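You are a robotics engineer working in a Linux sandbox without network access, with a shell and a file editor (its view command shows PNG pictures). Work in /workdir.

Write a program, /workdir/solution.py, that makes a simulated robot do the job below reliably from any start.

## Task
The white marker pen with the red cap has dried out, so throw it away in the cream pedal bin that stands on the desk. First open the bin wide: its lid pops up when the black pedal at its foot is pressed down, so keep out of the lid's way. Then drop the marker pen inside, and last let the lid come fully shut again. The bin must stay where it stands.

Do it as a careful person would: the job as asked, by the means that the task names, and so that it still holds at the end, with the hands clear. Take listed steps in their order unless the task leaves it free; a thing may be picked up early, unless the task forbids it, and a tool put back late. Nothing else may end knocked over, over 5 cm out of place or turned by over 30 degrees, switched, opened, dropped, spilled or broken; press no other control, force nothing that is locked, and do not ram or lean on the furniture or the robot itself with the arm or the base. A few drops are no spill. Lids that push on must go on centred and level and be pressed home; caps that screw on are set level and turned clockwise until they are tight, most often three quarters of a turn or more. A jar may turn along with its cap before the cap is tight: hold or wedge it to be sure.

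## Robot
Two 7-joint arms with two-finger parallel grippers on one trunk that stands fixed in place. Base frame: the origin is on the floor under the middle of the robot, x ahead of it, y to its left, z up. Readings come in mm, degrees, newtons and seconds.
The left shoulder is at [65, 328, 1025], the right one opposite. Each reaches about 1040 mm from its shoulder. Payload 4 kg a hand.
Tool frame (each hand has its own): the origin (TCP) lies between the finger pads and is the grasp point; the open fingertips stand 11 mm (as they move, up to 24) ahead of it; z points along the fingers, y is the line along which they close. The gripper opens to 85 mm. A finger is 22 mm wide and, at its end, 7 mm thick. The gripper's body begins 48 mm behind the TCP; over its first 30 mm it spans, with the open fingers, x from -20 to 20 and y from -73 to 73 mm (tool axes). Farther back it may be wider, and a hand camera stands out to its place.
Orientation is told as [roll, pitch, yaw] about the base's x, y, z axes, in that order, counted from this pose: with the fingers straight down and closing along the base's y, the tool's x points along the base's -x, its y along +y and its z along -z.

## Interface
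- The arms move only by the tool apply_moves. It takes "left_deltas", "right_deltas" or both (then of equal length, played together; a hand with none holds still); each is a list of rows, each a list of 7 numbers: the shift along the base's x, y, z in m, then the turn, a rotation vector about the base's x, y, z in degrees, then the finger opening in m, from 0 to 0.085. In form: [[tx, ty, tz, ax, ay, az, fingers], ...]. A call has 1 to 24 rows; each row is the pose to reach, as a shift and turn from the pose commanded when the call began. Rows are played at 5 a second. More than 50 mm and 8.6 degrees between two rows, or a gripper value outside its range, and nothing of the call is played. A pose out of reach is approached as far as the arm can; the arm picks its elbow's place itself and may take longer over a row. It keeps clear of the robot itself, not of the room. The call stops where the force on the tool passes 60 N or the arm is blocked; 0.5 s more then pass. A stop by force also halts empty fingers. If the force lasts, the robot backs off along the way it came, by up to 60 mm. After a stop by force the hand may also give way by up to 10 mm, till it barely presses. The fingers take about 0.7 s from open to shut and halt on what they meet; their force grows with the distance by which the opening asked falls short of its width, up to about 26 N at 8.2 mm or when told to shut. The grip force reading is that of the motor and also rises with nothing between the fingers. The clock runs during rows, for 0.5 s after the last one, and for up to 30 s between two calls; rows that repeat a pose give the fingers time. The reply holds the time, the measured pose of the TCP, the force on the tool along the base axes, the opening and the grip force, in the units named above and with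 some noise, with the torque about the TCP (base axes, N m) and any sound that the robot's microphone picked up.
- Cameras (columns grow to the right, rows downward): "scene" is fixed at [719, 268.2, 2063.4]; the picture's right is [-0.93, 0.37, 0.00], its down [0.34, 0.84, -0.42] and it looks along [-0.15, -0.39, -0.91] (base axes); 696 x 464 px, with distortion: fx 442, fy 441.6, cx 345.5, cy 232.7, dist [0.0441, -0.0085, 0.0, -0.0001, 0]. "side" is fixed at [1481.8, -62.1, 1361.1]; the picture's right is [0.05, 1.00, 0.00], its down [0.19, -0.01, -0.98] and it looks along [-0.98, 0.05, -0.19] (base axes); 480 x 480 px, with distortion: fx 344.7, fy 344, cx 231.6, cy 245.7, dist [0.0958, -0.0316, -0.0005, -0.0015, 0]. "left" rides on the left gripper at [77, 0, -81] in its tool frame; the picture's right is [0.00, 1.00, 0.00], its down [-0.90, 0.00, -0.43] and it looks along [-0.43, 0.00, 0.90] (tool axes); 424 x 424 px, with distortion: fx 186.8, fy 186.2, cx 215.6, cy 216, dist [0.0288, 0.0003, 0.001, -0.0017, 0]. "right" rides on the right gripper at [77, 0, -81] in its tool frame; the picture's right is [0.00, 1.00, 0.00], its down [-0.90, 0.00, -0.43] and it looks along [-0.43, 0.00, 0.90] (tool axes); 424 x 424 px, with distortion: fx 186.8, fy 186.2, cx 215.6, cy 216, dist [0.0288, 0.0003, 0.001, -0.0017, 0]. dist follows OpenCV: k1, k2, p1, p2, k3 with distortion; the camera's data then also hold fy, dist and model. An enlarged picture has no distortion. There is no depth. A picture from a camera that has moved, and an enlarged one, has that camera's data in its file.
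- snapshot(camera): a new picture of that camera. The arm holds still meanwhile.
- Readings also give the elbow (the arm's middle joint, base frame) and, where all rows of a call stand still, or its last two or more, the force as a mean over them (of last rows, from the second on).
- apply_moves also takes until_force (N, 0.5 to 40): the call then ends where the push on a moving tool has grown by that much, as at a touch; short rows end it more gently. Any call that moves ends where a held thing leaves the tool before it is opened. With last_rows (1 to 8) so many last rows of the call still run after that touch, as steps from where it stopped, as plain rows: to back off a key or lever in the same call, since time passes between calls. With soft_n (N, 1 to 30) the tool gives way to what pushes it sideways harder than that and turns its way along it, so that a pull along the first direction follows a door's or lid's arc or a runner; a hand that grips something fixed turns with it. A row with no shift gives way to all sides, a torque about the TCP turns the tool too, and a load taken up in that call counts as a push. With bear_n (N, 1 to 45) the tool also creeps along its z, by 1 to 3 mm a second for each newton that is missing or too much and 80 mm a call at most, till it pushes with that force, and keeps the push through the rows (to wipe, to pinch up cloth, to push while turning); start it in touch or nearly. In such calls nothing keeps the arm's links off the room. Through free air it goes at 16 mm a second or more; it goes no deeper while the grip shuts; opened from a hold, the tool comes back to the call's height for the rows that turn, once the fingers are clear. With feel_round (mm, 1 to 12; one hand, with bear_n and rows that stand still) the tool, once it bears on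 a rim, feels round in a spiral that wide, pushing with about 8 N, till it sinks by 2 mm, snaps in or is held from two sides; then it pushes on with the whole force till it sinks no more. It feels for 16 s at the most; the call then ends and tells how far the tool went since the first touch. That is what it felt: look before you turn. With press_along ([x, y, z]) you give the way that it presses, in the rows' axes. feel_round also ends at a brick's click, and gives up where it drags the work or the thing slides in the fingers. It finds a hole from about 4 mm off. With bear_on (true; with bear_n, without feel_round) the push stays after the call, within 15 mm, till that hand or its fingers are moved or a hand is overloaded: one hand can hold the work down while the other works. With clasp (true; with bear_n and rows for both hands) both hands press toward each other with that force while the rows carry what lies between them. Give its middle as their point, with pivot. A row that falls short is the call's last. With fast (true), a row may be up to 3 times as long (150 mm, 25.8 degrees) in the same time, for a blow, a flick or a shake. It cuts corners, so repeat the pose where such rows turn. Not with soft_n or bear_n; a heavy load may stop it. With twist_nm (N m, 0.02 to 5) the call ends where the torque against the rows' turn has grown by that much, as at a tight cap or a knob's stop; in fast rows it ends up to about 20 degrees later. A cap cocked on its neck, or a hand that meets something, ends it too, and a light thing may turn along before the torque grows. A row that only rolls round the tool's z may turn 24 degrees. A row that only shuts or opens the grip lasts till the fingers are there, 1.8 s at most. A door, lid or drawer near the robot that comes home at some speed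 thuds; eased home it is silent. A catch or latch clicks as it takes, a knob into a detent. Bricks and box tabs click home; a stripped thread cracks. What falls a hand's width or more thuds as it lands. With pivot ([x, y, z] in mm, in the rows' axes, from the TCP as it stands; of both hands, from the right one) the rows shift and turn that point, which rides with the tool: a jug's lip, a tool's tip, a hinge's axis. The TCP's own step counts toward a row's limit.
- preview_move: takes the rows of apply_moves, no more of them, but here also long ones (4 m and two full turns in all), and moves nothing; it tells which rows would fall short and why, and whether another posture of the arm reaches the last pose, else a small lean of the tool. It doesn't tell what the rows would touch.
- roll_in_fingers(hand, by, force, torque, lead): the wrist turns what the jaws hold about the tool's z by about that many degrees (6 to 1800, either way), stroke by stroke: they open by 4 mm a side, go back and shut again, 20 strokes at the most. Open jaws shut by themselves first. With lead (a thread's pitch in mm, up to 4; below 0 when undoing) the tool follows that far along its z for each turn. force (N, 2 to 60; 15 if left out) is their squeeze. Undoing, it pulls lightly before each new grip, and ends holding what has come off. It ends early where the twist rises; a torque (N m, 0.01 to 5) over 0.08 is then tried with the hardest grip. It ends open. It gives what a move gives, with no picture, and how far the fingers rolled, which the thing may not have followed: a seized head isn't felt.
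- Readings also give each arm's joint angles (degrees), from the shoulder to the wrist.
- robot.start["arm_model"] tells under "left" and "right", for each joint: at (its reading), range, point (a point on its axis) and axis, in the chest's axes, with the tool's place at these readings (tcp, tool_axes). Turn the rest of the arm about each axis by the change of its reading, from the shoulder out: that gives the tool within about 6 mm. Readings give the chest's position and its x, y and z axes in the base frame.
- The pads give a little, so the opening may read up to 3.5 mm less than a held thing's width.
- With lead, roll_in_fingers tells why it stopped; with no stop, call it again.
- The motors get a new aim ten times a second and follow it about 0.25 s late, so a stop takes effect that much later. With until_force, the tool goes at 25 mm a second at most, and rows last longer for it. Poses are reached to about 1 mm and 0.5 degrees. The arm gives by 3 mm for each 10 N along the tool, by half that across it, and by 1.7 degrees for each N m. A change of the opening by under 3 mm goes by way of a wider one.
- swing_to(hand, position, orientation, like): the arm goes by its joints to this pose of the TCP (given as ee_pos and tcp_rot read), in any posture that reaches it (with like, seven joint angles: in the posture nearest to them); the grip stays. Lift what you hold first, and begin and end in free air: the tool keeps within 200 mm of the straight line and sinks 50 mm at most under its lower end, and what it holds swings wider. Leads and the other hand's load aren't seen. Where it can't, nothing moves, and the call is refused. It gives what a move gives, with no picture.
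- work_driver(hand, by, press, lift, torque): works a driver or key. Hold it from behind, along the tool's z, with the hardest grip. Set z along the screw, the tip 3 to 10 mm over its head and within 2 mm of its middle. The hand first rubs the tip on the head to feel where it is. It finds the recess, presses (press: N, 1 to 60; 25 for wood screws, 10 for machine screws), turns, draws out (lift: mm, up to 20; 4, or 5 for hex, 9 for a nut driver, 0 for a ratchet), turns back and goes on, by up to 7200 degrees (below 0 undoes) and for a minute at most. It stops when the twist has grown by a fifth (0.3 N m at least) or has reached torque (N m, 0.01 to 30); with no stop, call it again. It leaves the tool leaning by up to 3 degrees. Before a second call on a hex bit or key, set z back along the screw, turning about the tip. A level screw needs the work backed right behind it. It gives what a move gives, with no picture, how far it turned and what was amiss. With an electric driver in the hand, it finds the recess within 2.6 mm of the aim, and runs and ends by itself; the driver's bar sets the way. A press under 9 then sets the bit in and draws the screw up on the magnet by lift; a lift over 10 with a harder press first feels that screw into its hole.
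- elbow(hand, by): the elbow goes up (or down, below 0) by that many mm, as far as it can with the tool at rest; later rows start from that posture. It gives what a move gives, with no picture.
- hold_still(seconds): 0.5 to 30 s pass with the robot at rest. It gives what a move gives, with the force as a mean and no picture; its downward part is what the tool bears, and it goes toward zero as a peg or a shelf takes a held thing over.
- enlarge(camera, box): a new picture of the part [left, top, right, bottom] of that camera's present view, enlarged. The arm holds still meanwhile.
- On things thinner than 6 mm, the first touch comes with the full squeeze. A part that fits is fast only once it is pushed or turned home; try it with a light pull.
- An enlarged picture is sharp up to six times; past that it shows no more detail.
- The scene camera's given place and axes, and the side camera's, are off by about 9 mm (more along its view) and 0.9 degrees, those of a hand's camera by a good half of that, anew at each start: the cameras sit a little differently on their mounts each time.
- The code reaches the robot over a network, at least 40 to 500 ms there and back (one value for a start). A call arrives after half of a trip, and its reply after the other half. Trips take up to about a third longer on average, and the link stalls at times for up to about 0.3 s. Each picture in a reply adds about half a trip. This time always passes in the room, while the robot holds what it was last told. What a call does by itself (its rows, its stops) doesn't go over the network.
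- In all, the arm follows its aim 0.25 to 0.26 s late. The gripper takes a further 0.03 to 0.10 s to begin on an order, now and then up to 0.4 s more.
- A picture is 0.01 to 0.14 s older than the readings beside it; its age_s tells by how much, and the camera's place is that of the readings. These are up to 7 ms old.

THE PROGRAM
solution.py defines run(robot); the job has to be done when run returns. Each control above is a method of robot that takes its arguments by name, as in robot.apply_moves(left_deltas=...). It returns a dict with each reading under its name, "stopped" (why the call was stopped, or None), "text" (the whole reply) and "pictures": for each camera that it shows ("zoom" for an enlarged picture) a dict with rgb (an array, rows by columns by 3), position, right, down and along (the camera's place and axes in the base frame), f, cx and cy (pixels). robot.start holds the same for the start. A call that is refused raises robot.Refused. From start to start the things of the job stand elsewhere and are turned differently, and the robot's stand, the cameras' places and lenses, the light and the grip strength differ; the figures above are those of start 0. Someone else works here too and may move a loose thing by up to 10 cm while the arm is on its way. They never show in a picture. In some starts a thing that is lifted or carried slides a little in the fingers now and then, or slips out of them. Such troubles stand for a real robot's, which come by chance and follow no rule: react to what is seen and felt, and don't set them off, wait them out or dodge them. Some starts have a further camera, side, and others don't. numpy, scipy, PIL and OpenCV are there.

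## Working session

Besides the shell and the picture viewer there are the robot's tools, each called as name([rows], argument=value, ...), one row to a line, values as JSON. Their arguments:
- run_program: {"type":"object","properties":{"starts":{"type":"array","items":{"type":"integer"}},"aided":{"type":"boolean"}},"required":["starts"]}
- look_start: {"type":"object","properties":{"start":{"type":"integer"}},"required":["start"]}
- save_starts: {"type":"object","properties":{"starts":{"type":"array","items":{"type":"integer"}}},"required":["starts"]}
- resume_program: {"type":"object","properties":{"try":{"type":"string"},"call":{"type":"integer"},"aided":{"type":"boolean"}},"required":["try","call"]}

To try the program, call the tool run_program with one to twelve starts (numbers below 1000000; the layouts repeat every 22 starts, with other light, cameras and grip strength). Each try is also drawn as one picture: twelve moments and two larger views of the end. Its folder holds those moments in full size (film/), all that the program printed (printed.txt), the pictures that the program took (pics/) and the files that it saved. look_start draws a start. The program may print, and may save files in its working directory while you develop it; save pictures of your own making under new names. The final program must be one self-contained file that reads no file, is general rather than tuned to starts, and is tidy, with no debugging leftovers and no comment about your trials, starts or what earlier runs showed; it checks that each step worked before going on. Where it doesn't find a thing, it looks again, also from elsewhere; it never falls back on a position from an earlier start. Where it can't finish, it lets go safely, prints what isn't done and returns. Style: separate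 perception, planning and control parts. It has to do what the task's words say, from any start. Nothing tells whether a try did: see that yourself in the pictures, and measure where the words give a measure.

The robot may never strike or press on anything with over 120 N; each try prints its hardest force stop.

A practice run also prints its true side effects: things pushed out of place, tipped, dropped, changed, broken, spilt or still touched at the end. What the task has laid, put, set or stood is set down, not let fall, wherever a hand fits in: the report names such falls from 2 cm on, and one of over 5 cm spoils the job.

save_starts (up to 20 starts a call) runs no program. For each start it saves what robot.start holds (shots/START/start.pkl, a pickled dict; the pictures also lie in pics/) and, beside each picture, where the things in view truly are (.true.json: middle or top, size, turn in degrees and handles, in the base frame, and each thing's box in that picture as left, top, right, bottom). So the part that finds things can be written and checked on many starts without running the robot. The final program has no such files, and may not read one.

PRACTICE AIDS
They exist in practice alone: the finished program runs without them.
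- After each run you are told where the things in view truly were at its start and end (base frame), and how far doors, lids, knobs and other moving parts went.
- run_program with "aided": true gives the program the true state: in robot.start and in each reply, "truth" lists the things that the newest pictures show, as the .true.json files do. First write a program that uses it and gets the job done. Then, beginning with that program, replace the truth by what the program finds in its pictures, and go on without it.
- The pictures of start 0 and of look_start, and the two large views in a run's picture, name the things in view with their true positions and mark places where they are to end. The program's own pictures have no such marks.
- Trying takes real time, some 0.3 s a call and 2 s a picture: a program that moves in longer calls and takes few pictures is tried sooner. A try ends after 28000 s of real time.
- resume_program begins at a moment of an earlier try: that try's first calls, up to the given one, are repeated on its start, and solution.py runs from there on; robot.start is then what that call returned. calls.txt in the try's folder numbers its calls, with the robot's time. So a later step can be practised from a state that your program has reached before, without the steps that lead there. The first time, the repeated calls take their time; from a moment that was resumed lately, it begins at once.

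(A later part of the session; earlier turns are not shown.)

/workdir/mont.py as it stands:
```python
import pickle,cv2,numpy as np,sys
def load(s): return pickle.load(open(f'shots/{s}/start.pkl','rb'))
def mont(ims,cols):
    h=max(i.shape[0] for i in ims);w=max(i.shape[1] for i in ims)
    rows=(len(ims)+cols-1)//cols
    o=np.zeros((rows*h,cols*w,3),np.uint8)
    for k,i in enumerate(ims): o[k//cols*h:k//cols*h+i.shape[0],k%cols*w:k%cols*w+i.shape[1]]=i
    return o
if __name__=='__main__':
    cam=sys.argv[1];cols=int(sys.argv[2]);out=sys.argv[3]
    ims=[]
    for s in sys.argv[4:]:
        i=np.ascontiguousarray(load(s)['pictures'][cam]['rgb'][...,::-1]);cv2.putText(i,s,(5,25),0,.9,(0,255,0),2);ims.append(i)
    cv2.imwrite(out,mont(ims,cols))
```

View /workdir/v/a.png

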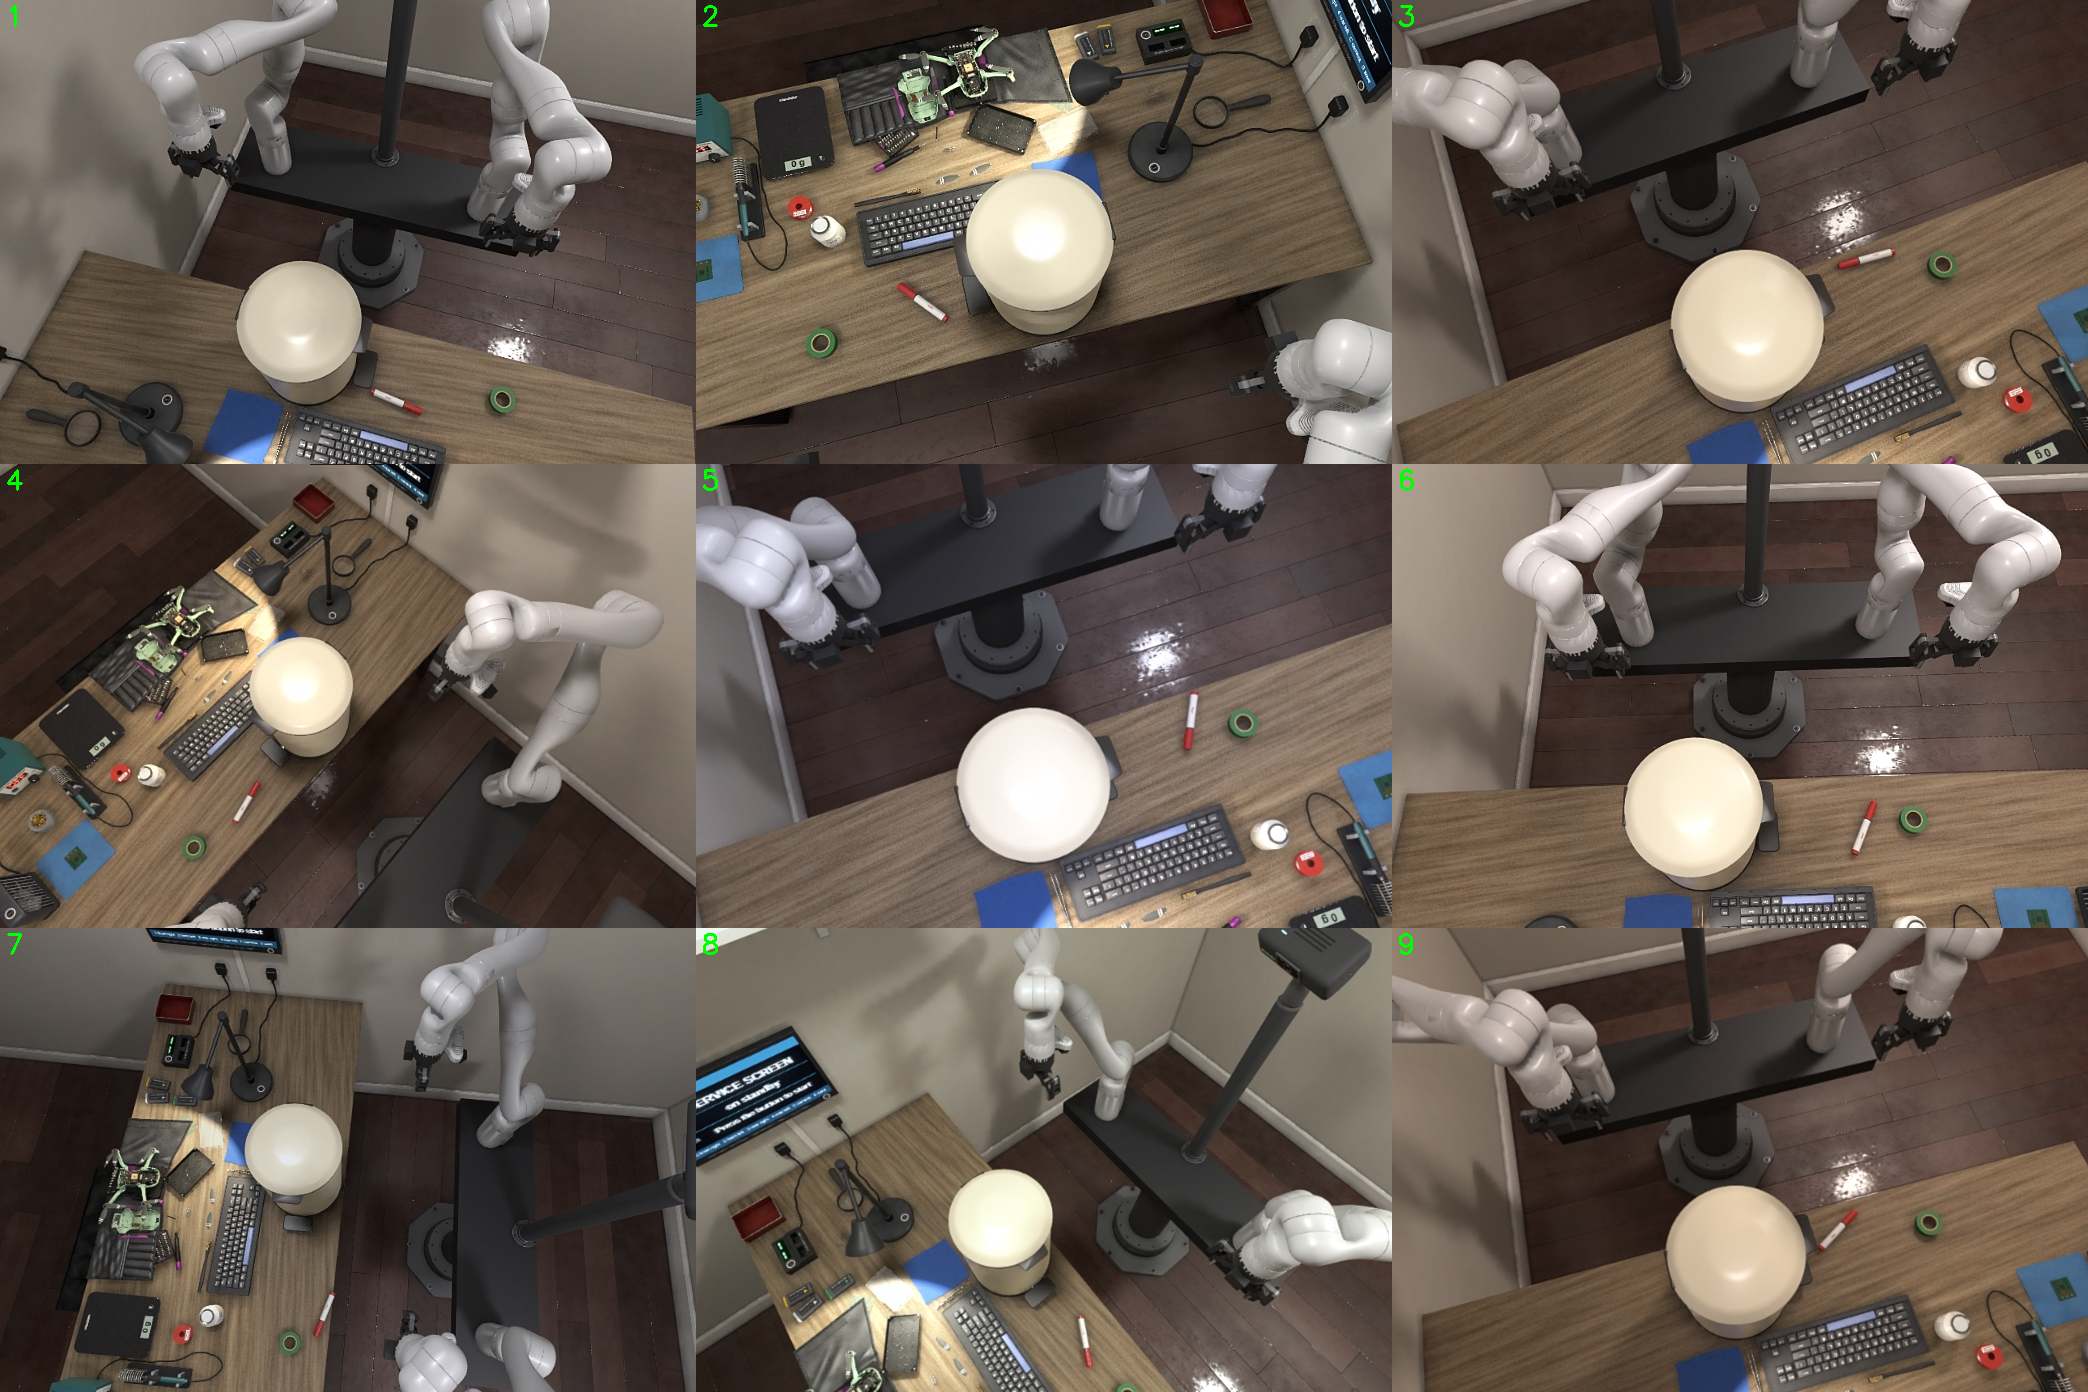

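View /workdir/v/b.png

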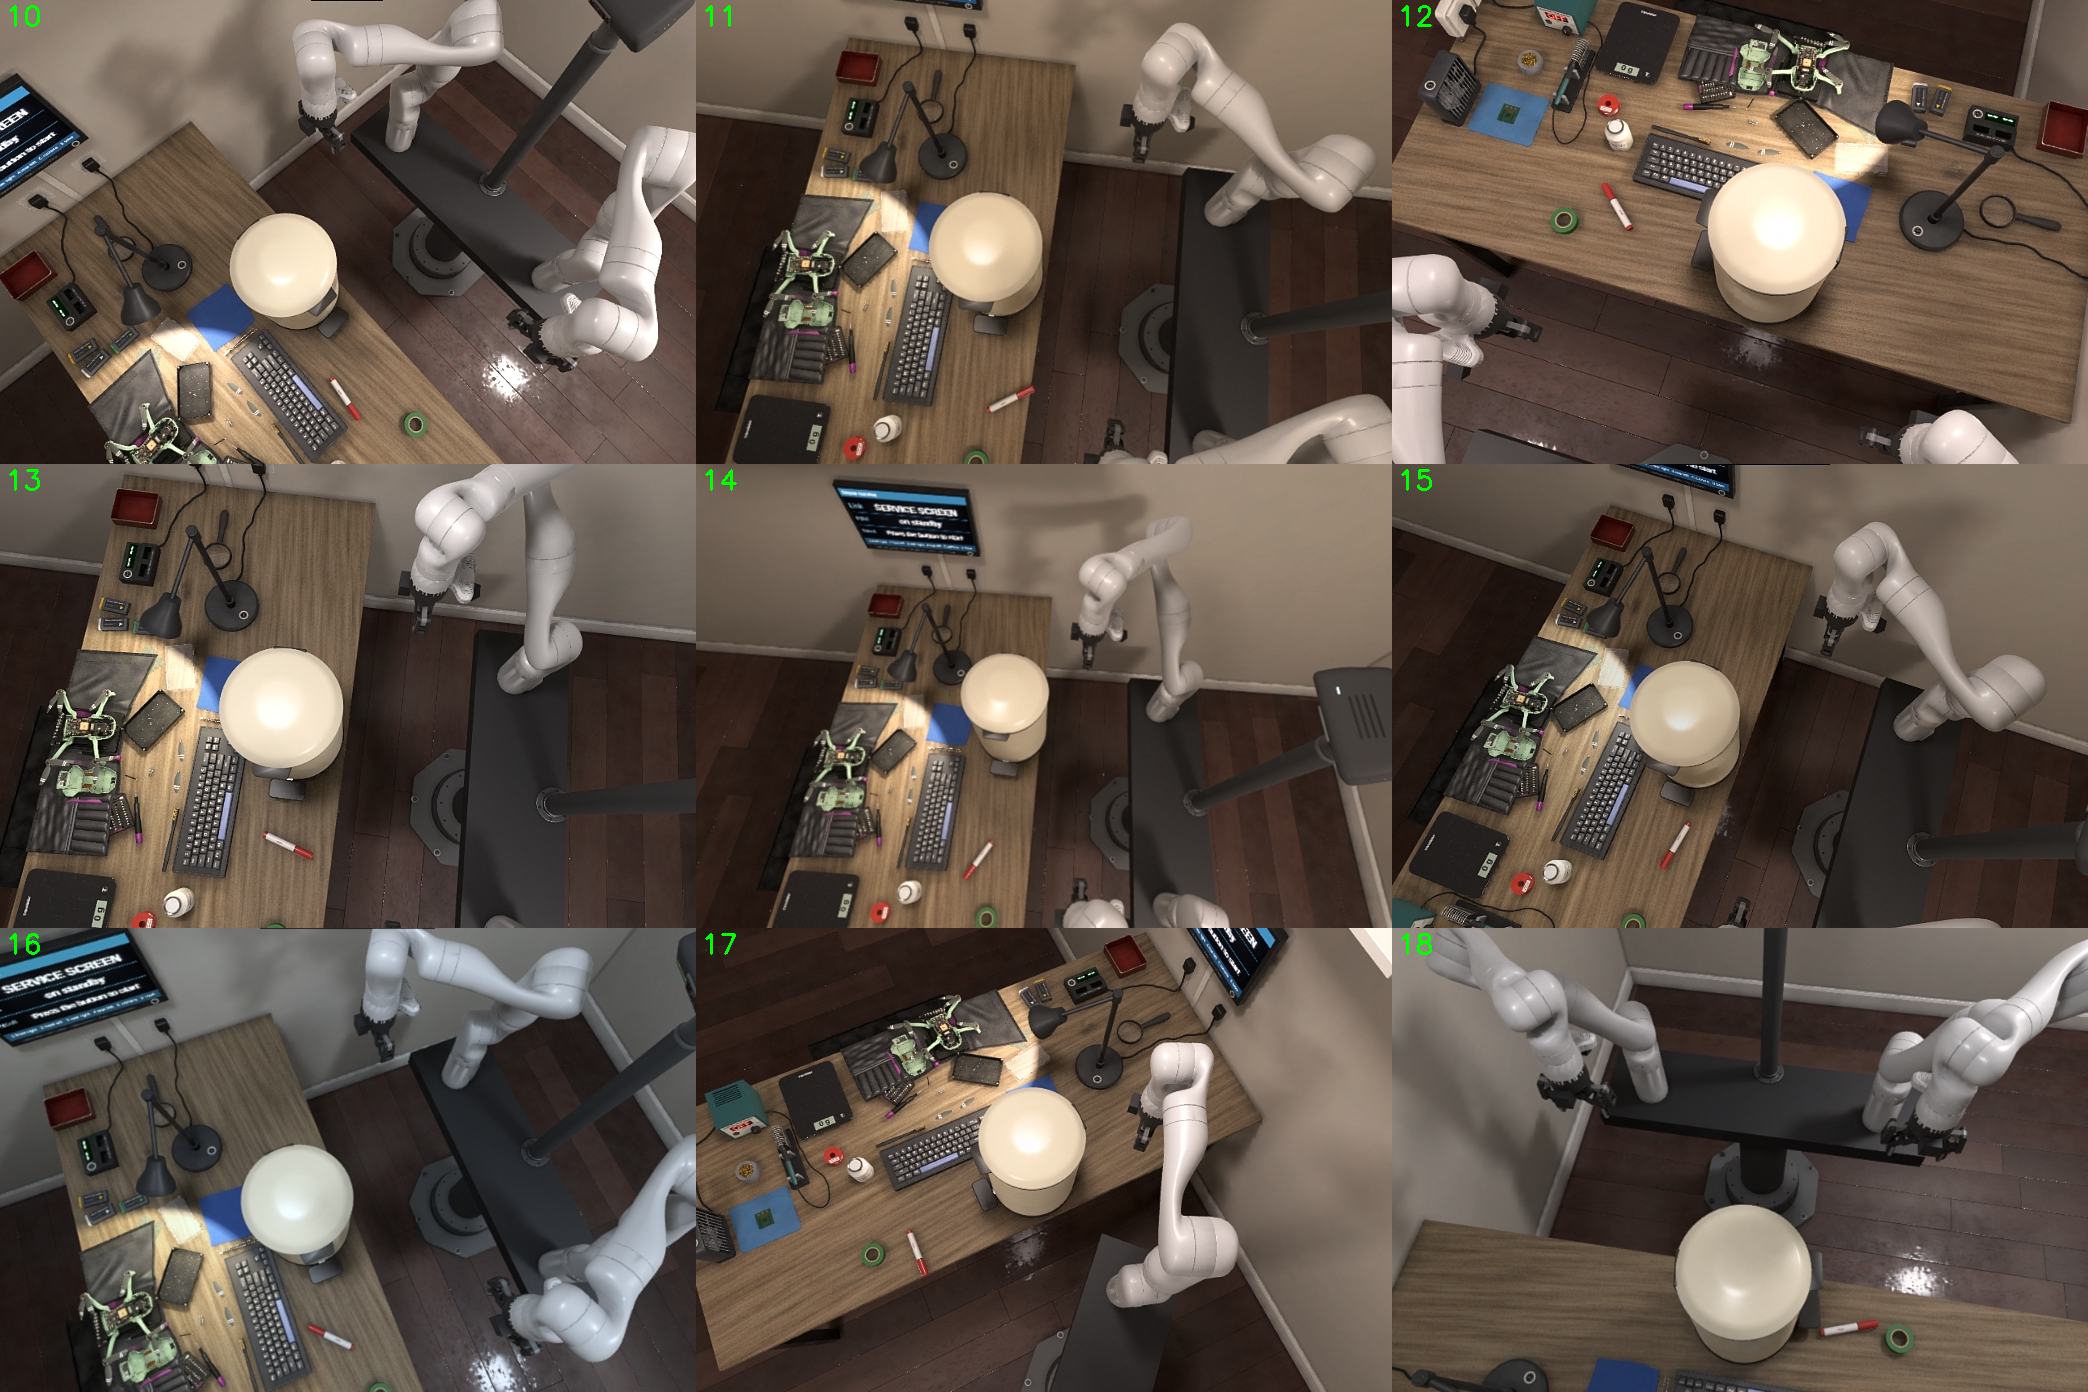

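View /workdir/v/c.png

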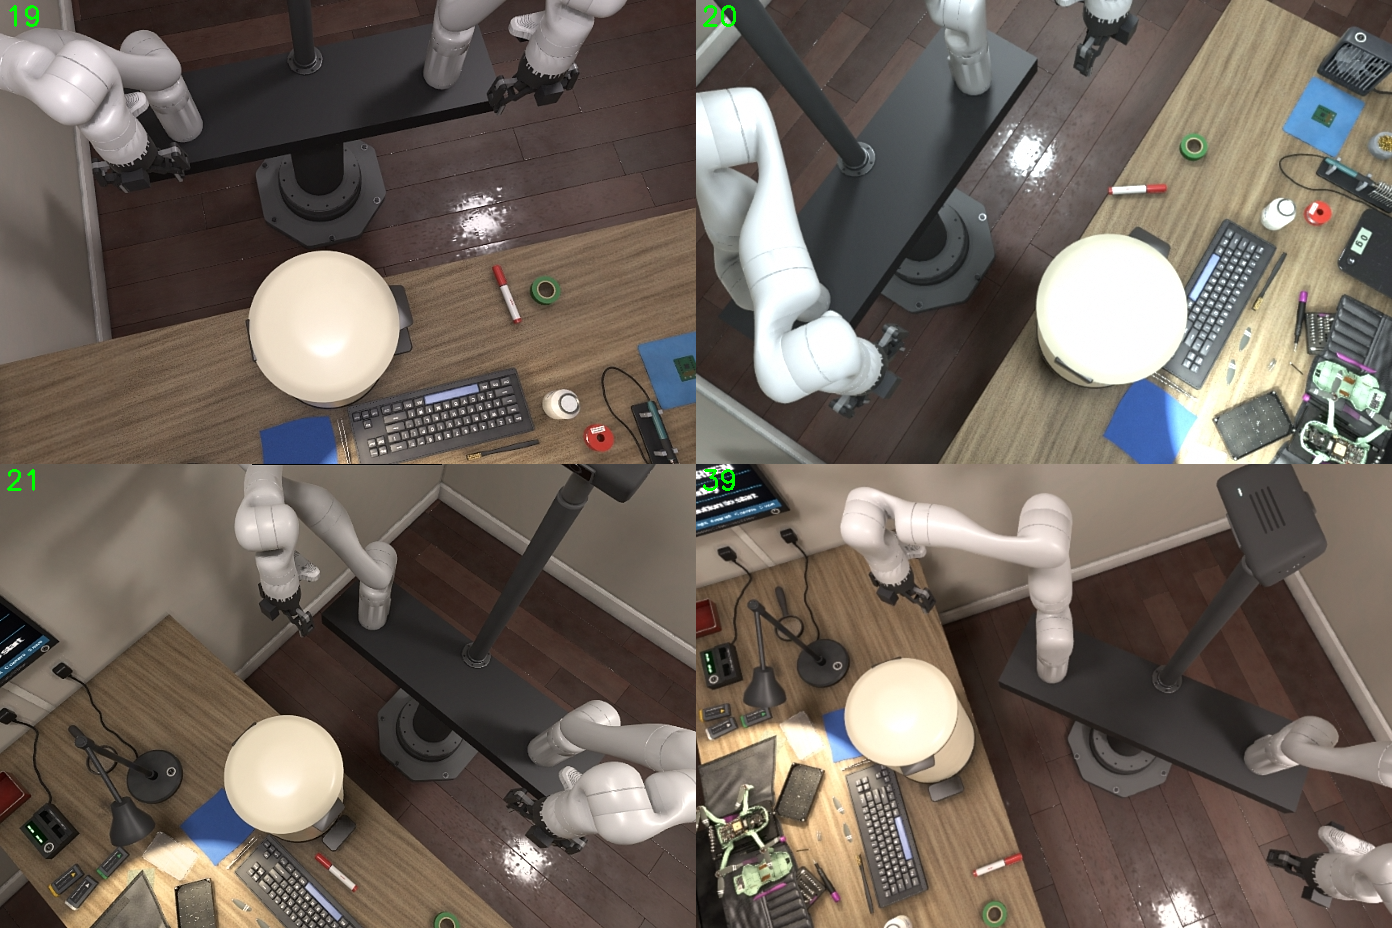

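View /workdir/v/d.png

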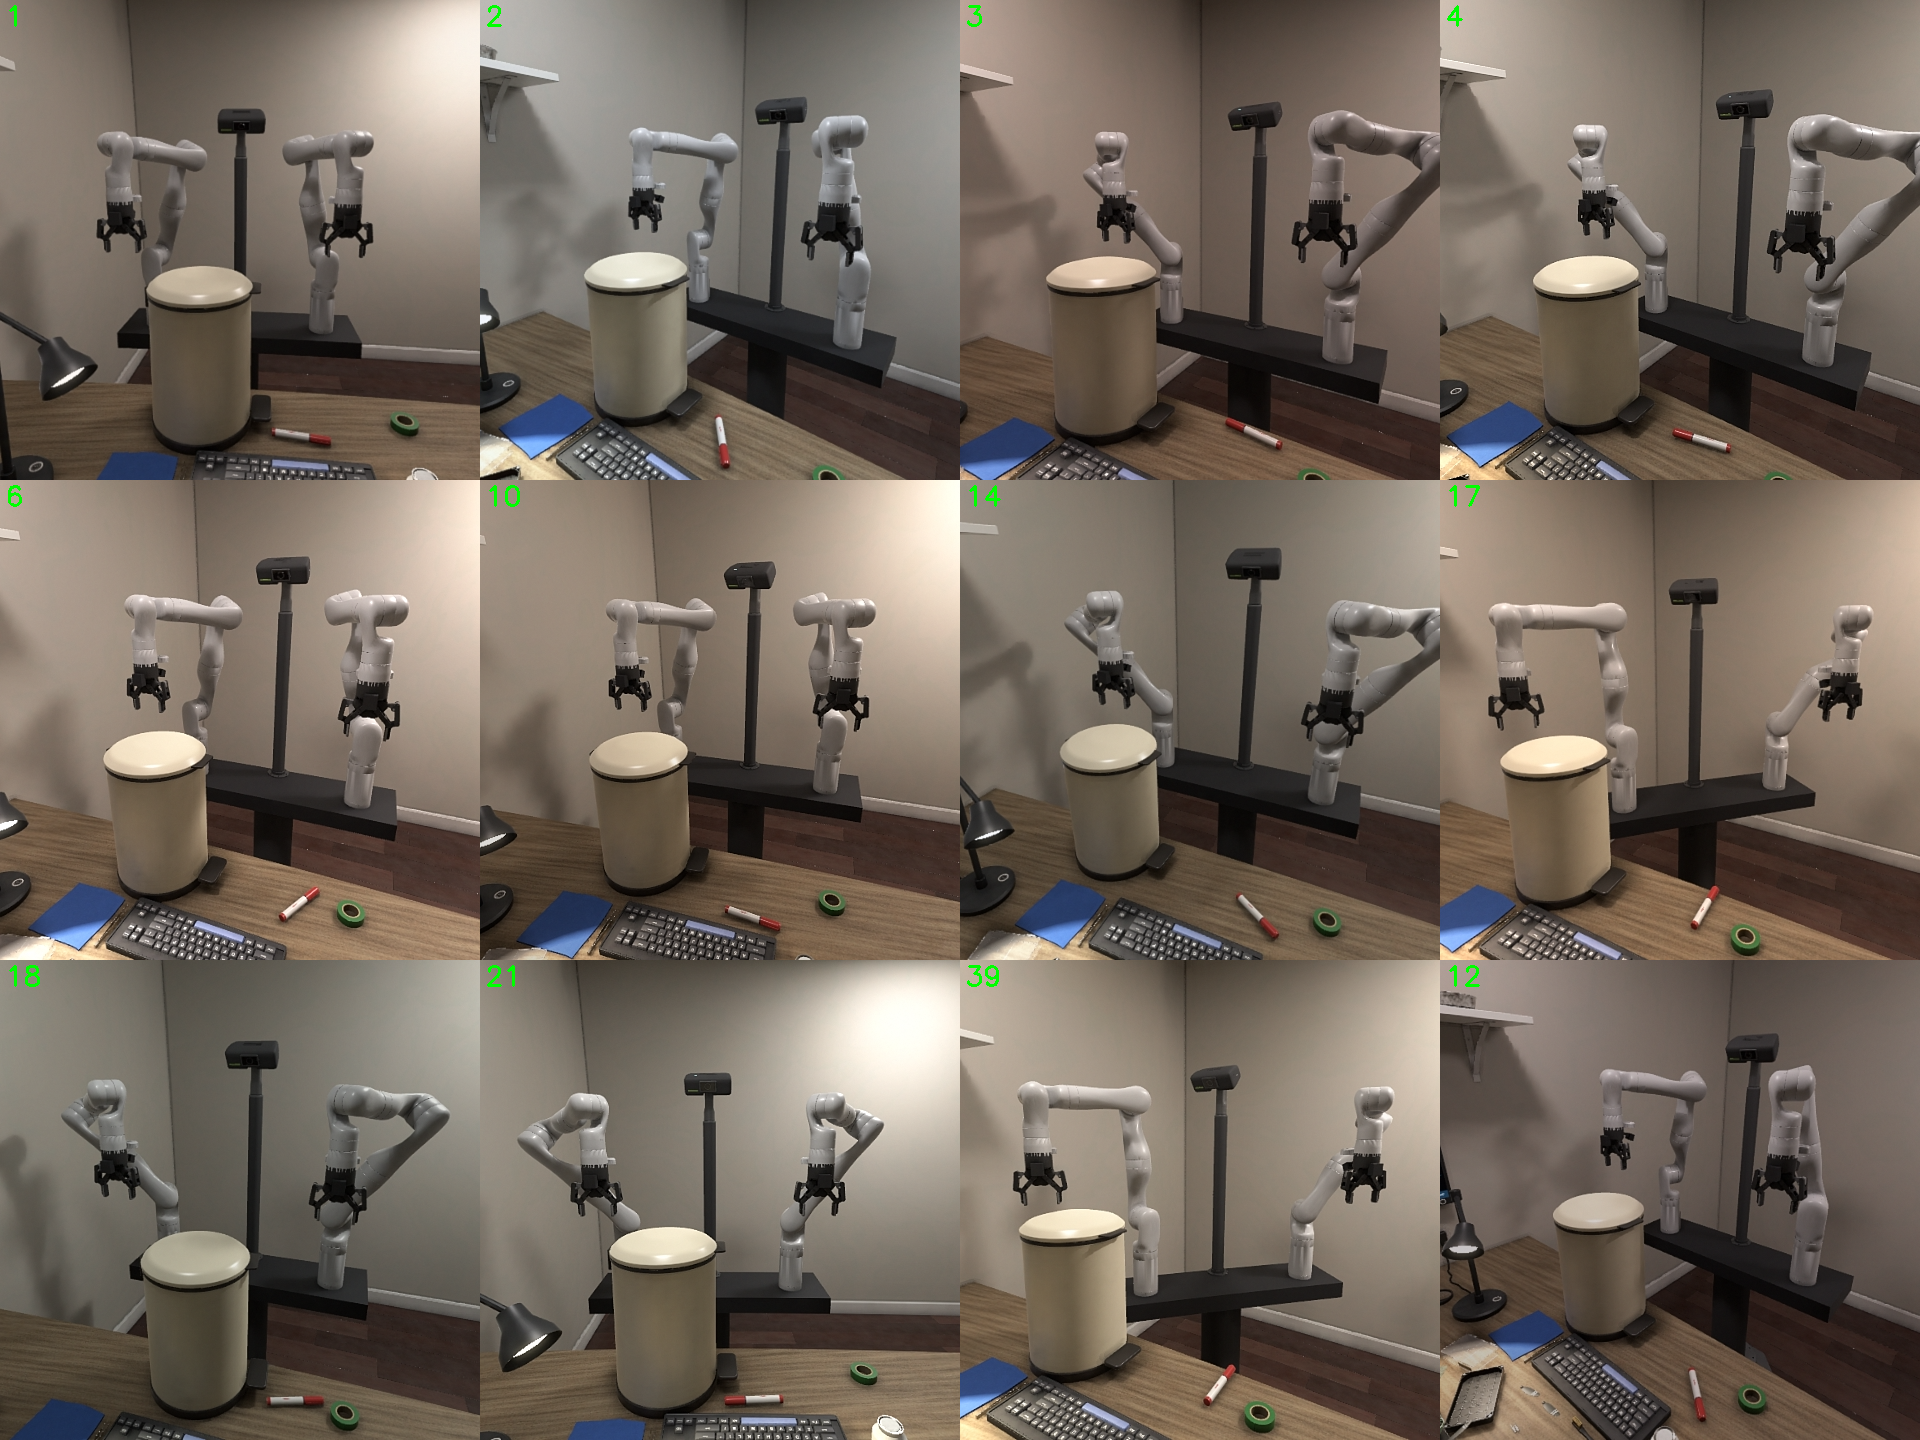

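```bash
cd /workdir; python3 -c "
import pickle,numpy as np
for s in list(range(22))+[39,22,23]:
    st=pickle.load(open(f'shots/{s}/start.pkl','rb'))
    p=st['pictures']
    print(s,st['left_joint angles'],st['right_joint angles'],st['right_ee_pos'],st['right_tcp_rot'],p['scene']['rgb'].shape[:2],p['scene']['f'],p['left']['f'],p['left']['rgb'].shape[:2],p['left']['model'],p['scene']['model'])
"
```

```text
0 [109.1, -33.3, 66.6, 92.8, 30.8, 100.2, 139.5] [116.8, -42.0, 60.0, 92.7, 37.4, 107.4, 128.2] [373.5, -335.3, 1129.3] [0.0, 0.0, 0.0] (464, 696) 442.0 186.8 (424, 424) radial radial
1 [-106.6, -14.6, -83.4, 89.8, -14.6, 91.9, -157.1] [-109.7, -22.0, -76.3, 89.9, -21.5, 95.2, -147.6] [373.5, -335.5, 1129.2] [0.0, -0.1, 0.0] (464, 696) 493.7 186.8 (424, 424) radial radial
2 [-106.6, -14.6, -83.4, 89.8, -14.6, 91.9, -157.1] [-109.7, -22.0, -76.3, 89.9, -21.5, 95.2, -147.6] [373.8, -335.3, 1129.5] [0.0, -0.1, 0.0] (464, 696) 614.3 186.8 (424, 424) radial radial
3 [109.1, -33.3, 66.6, 92.8, 30.8, 100.2, 139.5] [116.8, -42.0, 60.0, 92.7, 37.4, 107.4, 128.2] [373.4, -335.4, 1129.3] [0.0, 0.0, 0.0] (464, 696) 595.6 186.8 (424, 424) radial radial
4 [109.1, -33.3, 66.6, 92.8, 30.8, 100.2, 139.5] [116.8, -42.0, 60.0, 92.7, 37.4, 107.4, 128.2] [373.3, -335.3, 1129.4] [0.0, 0.0, 0.0] (464, 696) 438.5 186.8 (424, 424) radial radial
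5 [109.1, -33.3, 66.6, 92.8, 30.8, 100.2, 139.5] [116.9, -42.0, 60.0, 92.7, 37.4, 107.4, 128.2] [373.4, -335.3, 1129.3] [0.0, 0.0, 0.0] (464, 696) 614.3 186.8 (424, 424) radial radial
6 [-106.6, -14.6, -83.4, 89.8, -14.6, 91.9, -157.1] [-109.7, -22.0, -76.3, 89.9, -21.5, 95.2, -147.6] [373.7, -335.3, 1129.3] [0.0, -0.1, 0.0] (464, 696) 543.9 186.8 (424, 424) radial radial
7 [109.1, -33.3, 66.6, 92.8, 30.8, 100.2, 139.5] [116.9, -42.0, 60.0, 92.7, 37.4, 107.4, 128.2] [373.4, -335.3, 1129.4] [0.0, 0.0, 0.0] (464, 696) 425.6 186.8 (424, 424) radial radial
8 [109.1, -33.3, 66.6, 92.8, 30.8, 100.2, 139.5] [116.9, -42.0, 60.0, 92.7, 37.4, 107.4, 128.2] [373.4, -335.3, 1129.3] [0.0, 0.0, 0.0] (464, 696) 422.3 186.8 (424, 424) radial radial
9 [109.1, -33.3, 66.5, 92.8, 30.8, 100.2, 139.5] [116.8, -42.0, 60.0, 92.7, 37.4, 107.4, 128.2] [373.4, -335.5, 1129.1] [0.0, 0.0, 0.0] (464, 696) 533.2 186.8 (424, 424) radial radial
10 [-106.6, -14.6, -83.4, 89.8, -14.6, 91.9, -157.1] [-109.7, -22.0, -76.3, 89.9, -21.5, 95.2, -147.6] [373.8, -335.4, 1129.3] [0.0, -0.1, 0.0] (464, 696) 440.3 186.8 (424, 424) radial radial
11 [-106.6, -14.6, -83.4, 89.8, -14.6, 91.9, -157.1] [-109.7, -22.0, -76.3, 89.9, -21.5, 95.2, -147.6] [373.9, -335.3, 1129.5] [0.0, -0.1, 0.0] (464, 696) 484.3 186.8 (424, 424) radial radial
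12 [-106.6, -14.6, -83.4, 89.8, -14.6, 91.9, -157.1] [-109.7, -22.0, -76.3, 89.9, -21.5, 95.2, -147.6] [373.8, -335.2, 1129.4] [0.0, -0.1, 0.0] (464, 696) 614.3 186.8 (424, 424) radial radial
13 [109.1, -33.3, 66.6, 92.8, 30.8, 100.2, 139.5] [116.9, -42.0, 60.0, 92.7, 37.4, 107.4, 128.2] [373.4, -335.2, 1129.3] [0.0, 0.0, 0.0] (464, 696) 514.7 186.8 (424, 424) radial radial
14 [109.1, -33.3, 66.6, 92.8, 30.8, 100.2, 139.5] [116.8, -42.0, 60.0, 92.7, 37.4, 107.4, 128.2] [373.4, -335.4, 1129.3] [0.0, 0.0, 0.0] (464, 696) 385.9 186.8 (424, 424) radial radial
15 [-106.6, -14.6, -83.4, 89.8, -14.6, 91.9, -157.1] [-109.7, -22.0, -76.3, 89.9, -21.5, 95.2, -147.6] [373.7, -335.2, 1129.4] [0.0, -0.1, 0.0] (464, 696) 466.0 186.8 (424, 424) radial radial
16 [-106.6, -14.6, -83.4, 89.8, -14.6, 91.9, -157.1] [-109.7, -22.0, -76.3, 89.9, -21.5, 95.2, -147.6] [373.8, -335.2, 1129.4] [0.0, -0.1, 0.0] (464, 696) 464.9 186.8 (424, 424) radial radial
17 [109.1, -33.3, 66.6, 92.8, 30.8, 100.2, 139.5] [-63.3, 3.9, 8.4, 87.2, -0.6, 89.0, -108.3] [173.5, -654.7, 1129.3] [0.0, 0.0, 0.0] (464, 696) 524.1 186.8 (424, 424) radial radial
18 [109.1, -33.3, 66.5, 92.8, 30.8, 100.2, 139.5] [116.8, -42.0, 60.0, 92.7, 37.4, 107.4, 128.2] [373.5, -335.5, 1129.3] [0.0, 0.0, 0.0] (464, 696) 548.4 186.8 (424, 424) radial radial
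19 [109.1, -33.3, 66.5, 92.8, 30.8, 100.2, 139.5] [116.8, -42.0, 60.0, 92.7, 37.4, 107.4, 128.2] [373.5, -335.4, 1129.2] [0.0, 0.0, 0.0] (464, 696) 614.3 186.8 (424, 424) radial radial
20 [-106.6, -14.6, -83.4, 89.8, -14.6, 91.9, -157.1] [-109.7, -22.0, -76.3, 89.9, -21.5, 95.2, -147.6] [373.8, -335.3, 1129.4] [0.0, -0.1, 0.0] (464, 696) 614.3 186.8 (424, 424) radial radial
21 [109.1, -33.3, 66.6, 92.8, 30.8, 100.2, 139.5] [116.8, -42.0, 60.0, 92.7, 37.4, 107.4, 128.2] [373.5, -335.2, 1129.3] [0.0, 0.0, 0.0] (464, 696) 468.4 186.8 (424, 424) radial radial
39 [109.1, -33.3, 66.6, 92.8, 30.8, 100.2, 139.5] [-63.3, 3.9, 8.4, 87.2, -0.6, 89.0, -108.3] [173.6, -654.7, 1129.2] [0.0, 0.0, 0.0] (464, 696) 510.8 186.8 (424, 424) radial radial
22 [109.1, -33.3, 66.6, 92.8, 30.8, 100.2, 139.5] [116.8, -42.0, 60.0, 92.7, 37.4, 107.4, 128.2] [373.4, -335.5, 1129.3] [0.0, 0.0, 0.0] (464, 696) 472.6 186.8 (424, 424) radial radial
23 [-106.6, -14.6, -83.4, 89.8, -14.6, 91.9, -157.1] [-109.7, -22.0, -76.3, 89.9, -21.5, 95.2, -147.6] [373.8, -335.2, 1129.3] [0.0, -0.1, 0.0] (464, 696) 507.1 186.8 (424, 424) radial radial
```

```bash
cd /workdir; cat > devlib.py <<'E'
import numpy as np, cv2, pickle, time
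from scipy.spatial.transform import Rotation as Rot
R0=np.diag([-1.,1,-1])
def unit(v): v=np.asarray(v,float); return v/np.linalg.norm(v)
def rot_of(rpy): return Rot.from_euler('xyz',rpy,degrees=True).as_matrix()@R0
def rpy_of(R): return Rot.from_matrix(R@R0.T).as_euler('xyz',degrees=True)
def frame(z,x):
    z=unit(z);x=np.asarray(x,float);x=unit(x-z*(x@z));return np.column_stack([x,np.cross(z,x),z])
class Bot:
    def __init__(s,robot):
        s.r=robot;s.last=robot.start;s.grip={h:min(85,robot.start[h+'_width']) for h in('left','right')};s.n=0
    def pose(s,h): return np.array(s.last[h+'_ee_pos']),rot_of(s.last[h+'_tcp_rot'])
    def rows(s,h,p,R,g,step=40,ang=7):
        p0,Ra=s.pose(h);rv=Rot.from_matrix(R@Ra.T).as_rotvec(degrees=True);d=np.array(p)-p0
        n=max(1,int(np.ceil(max(np.linalg.norm(d)/step,np.linalg.norm(rv)/ang))))
        return [list(d*k/n/1000)+list(rv*k/n)+[g/1000] for k in range(1,n+1)]
    def move(s,h,p,R=None,g=None,step=40,**k):
        if R is None:R=s.pose(h)[1]
        if g is not None:s.grip[h]=g
        for _ in range(6):
            rows=s.rows(h,p,R,s.grip[h],step)
            s.last=s.r.apply_moves(**{h+'_deltas':rows[:24]},**k)
            if len(rows)<=24 or s.last['stopped']:break
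        s.show(h);return s.last
    def show(s,h):
        l=s.last;print('t',l['t'],h,l[h+'_ee_pos'],l[h+'_tcp_rot'],'F',l[h+'_contact_force'],'w',l[h+'_width'],'q',l[h+'_joint angles'],l['stopped'],[(t['name'],t.get('now',t['centre'])) for t in l.get('truth',[]) if 'bin' in t['name']],list(l.get('pictures',{})))
    def snap(s,cam,name,box=None):
        r=s.r.enlarge(camera=cam,box=box) if box else s.r.snapshot(camera=cam)
        p=r['pictures']['zoom' if box else cam];pickle.dump((p,{k:v for k,v in r.items() if k!='pictures'}),open(name+'.pkl','wb'));cv2.imwrite(name+'.png',p['rgb'][...,::-1]);return r
E
cat devlib.py > solution.py; cat >> solution.py <<'E'
def run(robot):
    b=Bot(robot)
    print(robot.start.get('truth'))
    c=np.array([680,-100,750.])
    R=frame([0.3,-0.6,-0.75],[0,0,1])
    b.move('left',[560,250,1000],R,0)
    print(b.last['text'])
    b.snap('left','l1'); r=b.snap('left','l1z',[130,130,300,300]);print(r['text'])
    R=frame([0,-0.6,-0.8],[0,0,1])
    b.move('left',[680,150,900],R,0)
    b.snap('left','l2'); b.snap('left','l2z',[130,130,300,300])
    b.snap('side','s1');b.snap('side','s1z',[120,330,270,480])
    b.move('left',[680,60,840],R,0)
    b.snap('left','l3')
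    b.move('left',[680,60,765],R,0,step=10,until_force=3)
    print(b.last['text'])
    for i in range(14):
        p=b.pose('left')[0]
        b.move('left',p-[0,0,3],R,0)
        b.last=robot.snapshot(camera='side');b.show('left')
        if abs(b.last['left_contact_force'][2])>35:break
    b.snap('side','s2');b.snap('scene','sc2');b.snap('left','l4')
    b.move('left',[680,70,850],R,0)
    for i in range(14):
        b.last=robot.snapshot(camera='side');b.show('left')
        robot.hold_still(seconds=.5)
E
```

```text
(no output)
```

run_program(starts=[5], aided=true)

```text
start 5: the program crashed; ended at 13 s after 13 calls; force stops 0; side effects: bin pedal is still touched; picture: runs/003_start5/film.png
truly, at the start (base frame, mm): pedal bin lid middle [680.0, -99.0, 1113.0], turned to -0.0 degrees (shut 0.0, open 94.0); marker pen middle [615.0, 293.0, 759.0], turned -29.0 degrees
truly, at the end (base frame, mm): pedal bin lid middle [680.0, -99.0, 1113.0], turned to -0.0 degrees (shut 0.0, open 94.0); marker pen middle [615.0, 293.0, 759.0], turned -29.0 degrees; pedal middle [680.0, 50.0, 789.0], turned to 0.0 degrees (shut 0.0, open 6.0); second alt key middle [830.0, 61.0, 770.0], slid to -0.0 (shut 0.0, open 3.0); second fn key middle [830.0, 38.0, 770.0], slid to -0.0 (shut 0.0, open 3.0); pedal bin middle [680.0, -100.0, 922.0], turned -180.0 degrees; menu key middle [830.0, 14.0, 770.0], slid to -0.0 (shut 0.0, open 3.0); second ctrl key middle [830.0, -10.0, 770.0], slid to -0.0 (shut 0.0, open 3.0); space key middle [830.0, 133.0, 770.0], slid to -0.0 (shut 0.0, open 3.0); dot key middle [849.0, 59.0, 770.0], slid to -0.0 (shut 0.0, open 3.0); comma key middle [849.0, 78.0, 770.0], slid to -0.0 (shut 0.0, open 3.0); slash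 key middle [849.0, 40.0, 770.0], slid to -0.0 (shut 0.0, open 3.0); m key middle [849.0, 97.0, 770.0], slid to -0.0 (shut 0.0, open 3.0); n key middle [849.0, 116.0, 770.0], slid to -0.0 (shut 0.0, open 3.0); second shift key middle [849.0, 4.0, 770.0], slid to -0.0 (shut 0.0, open 3.0); left key middle [830.0, -36.0, 770.0], slid to -0.0 (shut 0.0, open 3.0)
truly, parts that move: pedal bin lid turns from 0 (shut) to 94 (open) degrees: -0 at the start, -0 to -0 on the way, -0 at the end; pedal turns from 0 (shut) to 6 (open) degrees: -0 at the start, -0 to -0 on the way, 0 at the end; ctrl key slides from 0 (shut) to 3 (open) mm: -0 at the start, -0 to -0 on the way, -0 at the end; fn key slides from 0 (shut) to 3 (open) mm: -0 at the start, -0 to -0 on the way, -0 at the end; alt key slides from 0 (shut) to 3 (open) mm: -0 at the start, -0 to -0 on the way, -0 at the end; shift key slides from 0 (shut) to 3 (open) mm: -0 at the start, -0 to -0 on the way, -0 at the end; z key slides from 0 (shut) to 3 (open) mm: -0 at the start, -0 to -0 on the way, -0 at the end; space key slides from 0 (shut) to 3 (open) mm: -0 at the start, -0 to -0 on the way, -0 at the end
 -0.1] w 0.1 q [154.8, -63.9, 122.0, 63.8, 14.4, 63.6, 76.8] None [('pedal bin lid', -0.0)] []
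t 9.5 left [681.2, 61.0, 840.8] [-0.1, 36.9, 89.8] F [0.6, 1.0, 0.9] w 0.1 q [164.1, -68.4, 125.2, 64.1, 16.2, 54.3, 72.8] None [('pedal bin lid', -0.0), ('pedal bin', [680.0, -100.0, 922.0])] []
t 11.7 left [681.9, 61.0, 819.6] [-0.3, 36.8, 89.8] F [-0.3, -0.3, 0.3] w 0.1 q [164.3, -69.8, 126.4, 64.8, 16.0, 52.1, 73.9] stopped in row 4 (left hand): the force on the tool changed by as much as was asked; the commanded pose now lies on the row's line, as far along as the tool got [('pedal bin lid', -0.0), ('pedal bin', [680.0, -100.0, 922.0])] []
t: 11.7
left_ee_pos: [681.9, 61.0, 819.6]
left_tcp_rot: [-0.3, 36.8, 89.8]
left_contact_force: [-0.3, -0.3, 0.3]
left_wrist_torque: [-0.02, -0.02, -0.01]
left_width: 0.1
left_gripper_force: 17.1
left_joint angles: [164.3, -69.8, 126.4, 64.8, 16.0, 52.1, 73.9]
left_elbow: [443.3, 419.6, 1176.7]
right_ee_pos: [373.4, -335.3, 1129.3]
right_tcp_rot: [0.0, 0.0, 0.0]
right_contact_force: [-0.3, 0.4, 0.0]
right_wrist_torque: [-0.01, 0.0, 0.0]
right_width: 85.1
right_gripper_force: 0.0
right_joint angles: [116.8, -42.0, 60.0, 92.7, 37.4, 107.4, 128.2]
right_elbow: [195.7, -573.7, 1342.0]
left joints allow a turn about the tool's z of: [120.0, -270.0]
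chest position: [0.2, 0.1, 1024.6]
chest axes: [[1.0, 0.0, 0.0], [0.0, 1.0, 0.0], [0.0, 0.0, 1.0]]
stopped in row 4 (left hand): the force on the tool changed by as much as was asked; the commanded pose now lies on the row's line, as far along as the tool got
t 12.6 left [681.7, 60.8, 819.5] [-0.6, 36.9, 89.7] F [0.2, 0.4, 3.9] w 0.1 q [164.2, -69.7, 126.4, 65.2, 16.1, 51.7, 73.9] None [('pedal bin lid', -0.0), ('pedal bin', [680.0, -100.0, 922.0])] []
Traceback (most recent call last):
  File "solution.py", line 49, in run
    b.last=robot.snapshot(camera='side');b.show('left')
                                         ~~~~~~^^^^^^^^
  File "solution.py", line 26, in show
    l=s.last;print('t',l['t'],h,l[h+'_ee_pos'],l[h+'_tcp_rot'],'F',l[h+'_contact_force'],'w',l[h+'_width'],'q',l[h+'_joint angles'],l['stopped'],[(t['name'],t.get('now',t['centre'])) for t in l.get('truth',[]) if 'bin' in t['name']],list(l.get('pictures',{})))
                       ~^^^^^
KeyError: 't'
```

```bash
cd /workdir; ls runs/003_start5 runs/003_start5/*/; cat runs/003_start5/calls.txt | cut -c1-200; head -c 3000 runs/003_start5/printed.txt; cat > mm.py <<'E'
import cv2,sys
from mont import mont
out,cols,h=sys.argv[1],int(sys.argv[2]),int(sys.argv[3])
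ims=[]
for f in sys.argv[4:]:
    i=cv2.imread(f)
    if i is None: continue
    i=cv2.resize(i,None,fx=h/i.shape[0],fy=h/i.shape[0],interpolation=cv2.INTER_AREA if h<i.shape[0] else cv2.INTER_CUBIC)
    cv2.putText(i,'/'.join(f.split('/')[-2:])[-34:-4],(3,14),0,.45,(0,255,0),1);ims.append(i)
cv2.imwrite(out,mont(ims,cols))
E
cd runs/003_start5; python3 ../../mm.py ../../v/a.png 3 520 l1.png l1z.png l2.png l2z.png s1z.png l3.png
```

```text
runs/003_start5:
calls.txt
film
film.png
l1.pkl
l1.png
l1z.pkl
l1z.png
l2.pkl
l2.png
l2z.pkl
l2z.png
l3.pkl
l3.png
pics
printed.txt
s1.pkl
s1.png
s1z.pkl
s1z.png
solution.py

runs/003_start5/film/:
00_0s.png
01_0s.png
02_7s.png
03_7s.png
04_7s.png
05_7s.png
06_13s.png
07_13s.png
08_13s.png
09_13s.png
10_13s.png
11_13s.png

runs/003_start5/pics/:
000_left.json
000_left.png
000_right.json
000_right.png
000_scene.json
000_scene.png
000_side.json
000_side.png
002_left.json
002_left.png
003_zoom.json
003_zoom.png
006_left.json
006_left.png
007_zoom.json
007_zoom.png
008_side.json
008_side.png
009_zoom.json
009_zoom.png
011_left.json
011_left.png
015_side.json
015_side.png
1 4.3 s apply_moves
2 4.4 s snapshot
3 4.7 s enlarge
4 7.2 s apply_moves
5 7.4 s snapshot
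6 7.6 s enlarge
7 7.9 s snapshot
8 8.1 s enlarge
9 9.5 s apply_moves
10 9.7 s snapshot
11 11.7 s apply_moves
12 12.6 s apply_moves
13 12.7 s snapshot
[{'name': 'pedal bin lid', 'centre': [680.0, -99.0, 1113.0], 'handles': [[680.0, 37.0, 1101.0]], 'moves': 'turns', 'axis': [1.0, 0.0, 0.0], 'pivot': [680.0, -225.0, 1099.0], 'now': -0.0, 'shut_open': [0.0, 94.0]}, {'name': 'marker pen', 'centre': [615.0, 293.0, 759.0], 'size': [135.0, 20.0, 18.0], 'yaw': -29.0, 'tilt': 0, 'foot_top_z': [750.0, 768.0]}]
t 4.3 left [559.8, 250.5, 1000.4] [0.0, 41.6, 116.8] F [-0.4, 0.0, -0.4] w 0.1 q [119.6, -39.4, 110.4, 104.0, -1.3, 40.1, 66.7] None [('pedal bin lid', -0.0)] []
t: 4.3
left_ee_pos: [559.8, 250.5, 1000.4]
left_tcp_rot: [0.0, 41.6, 116.8]
left_contact_force: [-0.4, 0.0, -0.4]
left_wrist_torque: [-0.06, 0.07, -0.02]
left_width: 0.1
left_gripper_force: 21.6
left_joint angles: [119.6, -39.4, 110.4, 104.0, -1.3, 40.1, 66.7]
left_elbow: [205.3, 552.6, 1353.4]
right_ee_pos: [373.5, -335.3, 1129.3]
right_tcp_rot: [0.0, 0.0, 0.0]
right_contact_force: [-0.3, 0.6, 0.2]
right_wrist_torque: [0.0, 0.05, 0.0]
right_width: 85.1
right_gripper_force: 0.1
right_joint angles: [116.8, -42.0, 60.0, 92.7, 37.4, 107.4, 128.2]
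right_elbow: [195.7, -573.7, 1342.0]
left joints allow a turn about the tool's z of: [170.0, -280.0]
chest position: [0.3, 0.2, 1024.6]
chest axes: [[1.0, 0.0, -0.0001], [0.0, 1.0, -0.0001], [0.0001, 0.0001, 1.0]]
2.50 times; it has an f, cx and cy of its own
t 7.2 left [679.1, 150.0, 899.3] [0.3, 37.1, 90.2] F [-0.4, -0.5, -0.1] w 0.1 q [154.8, -63.9, 122.0, 63.8, 14.4, 63.6, 76.8] None [('pedal bin lid', -0.0)] []
t 9.5 left [681.2, 61.0, 840.8] [-0.1, 36.9, 89.8] F [0.6, 1.0, 0.9] w 0.1 q [164.1, -68.4, 125.2, 64.1, 16.2, 54.3, 72.8] None [('pedal bin lid', -0.0), ('pedal bin', [680.0, -100.0, 922.0])] []
t 11.7 left [681.9, 61.0, 819.6] [-0.3, 36.8, 89.8] F [-0.3, -0.3, 0.3] w 0.1 q [164.3, -69.8, 126.4, 64.8, 16.0, 52.1, 73.9] stopped in row 4 (left hand): the force on the tool changed by as much as was asked; the commanded pose now lies on the row's line, as far along as the tool got [('pedal bin lid', -0.0), ('pedal bin', [680.0, -100.0, 922.0])] []
t: 11.7
left_ee_pos: [681.9, 61.0, 819.6]
left_tcp_rot: [-0.3, 36.8, 89.8]
left_contact_force: [-0.3, -0.3, 0.3]
left_wrist_torque: [-0.02, -0.02, -0.01]
left_width: 0.1
left_gripper_force: 17.1
left_joint angles: [164.3, -69.8, 126.4, 64.8, 16.0, 52.1, 73.9]
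left_elbow: [443.3, 419.6, 1176.7]
right_ee_pos: [373.4, -335.3, 1129.3]
right_tcp_rot: [0.0, 0.0, 0.0]
right_contact_force: [-0.3, 0.4, 0.0]
right_wrist_torque: [-0.01, 0.0, 0.0]
right_width: 85.1
right_gripper_force: 0.0
right_joint angles: [116.8, -42.0, 60.0, 92.7, 37.4, 107.4, 128.2]
right_elbow: [195.7, -573.7, 1342.0]
left joints allow a turn about the tool's z of: [120.0, -270.0]
chest position: [0.2, 0.1, 1024.6]
chest axes: [[1.0, 0.0, 0.0], [0.0, 1.0, 0.0], [0.0, 0.0, 1.0]]
stopped in row 4 (left hand): the force on the tool changed by as much as was asked; the commanded pose now lies on the row's line, as far along as the tool got
t 12.6 left [681.7, 60.8, 819.5] [-0.6, 36.9, 89.7]
```

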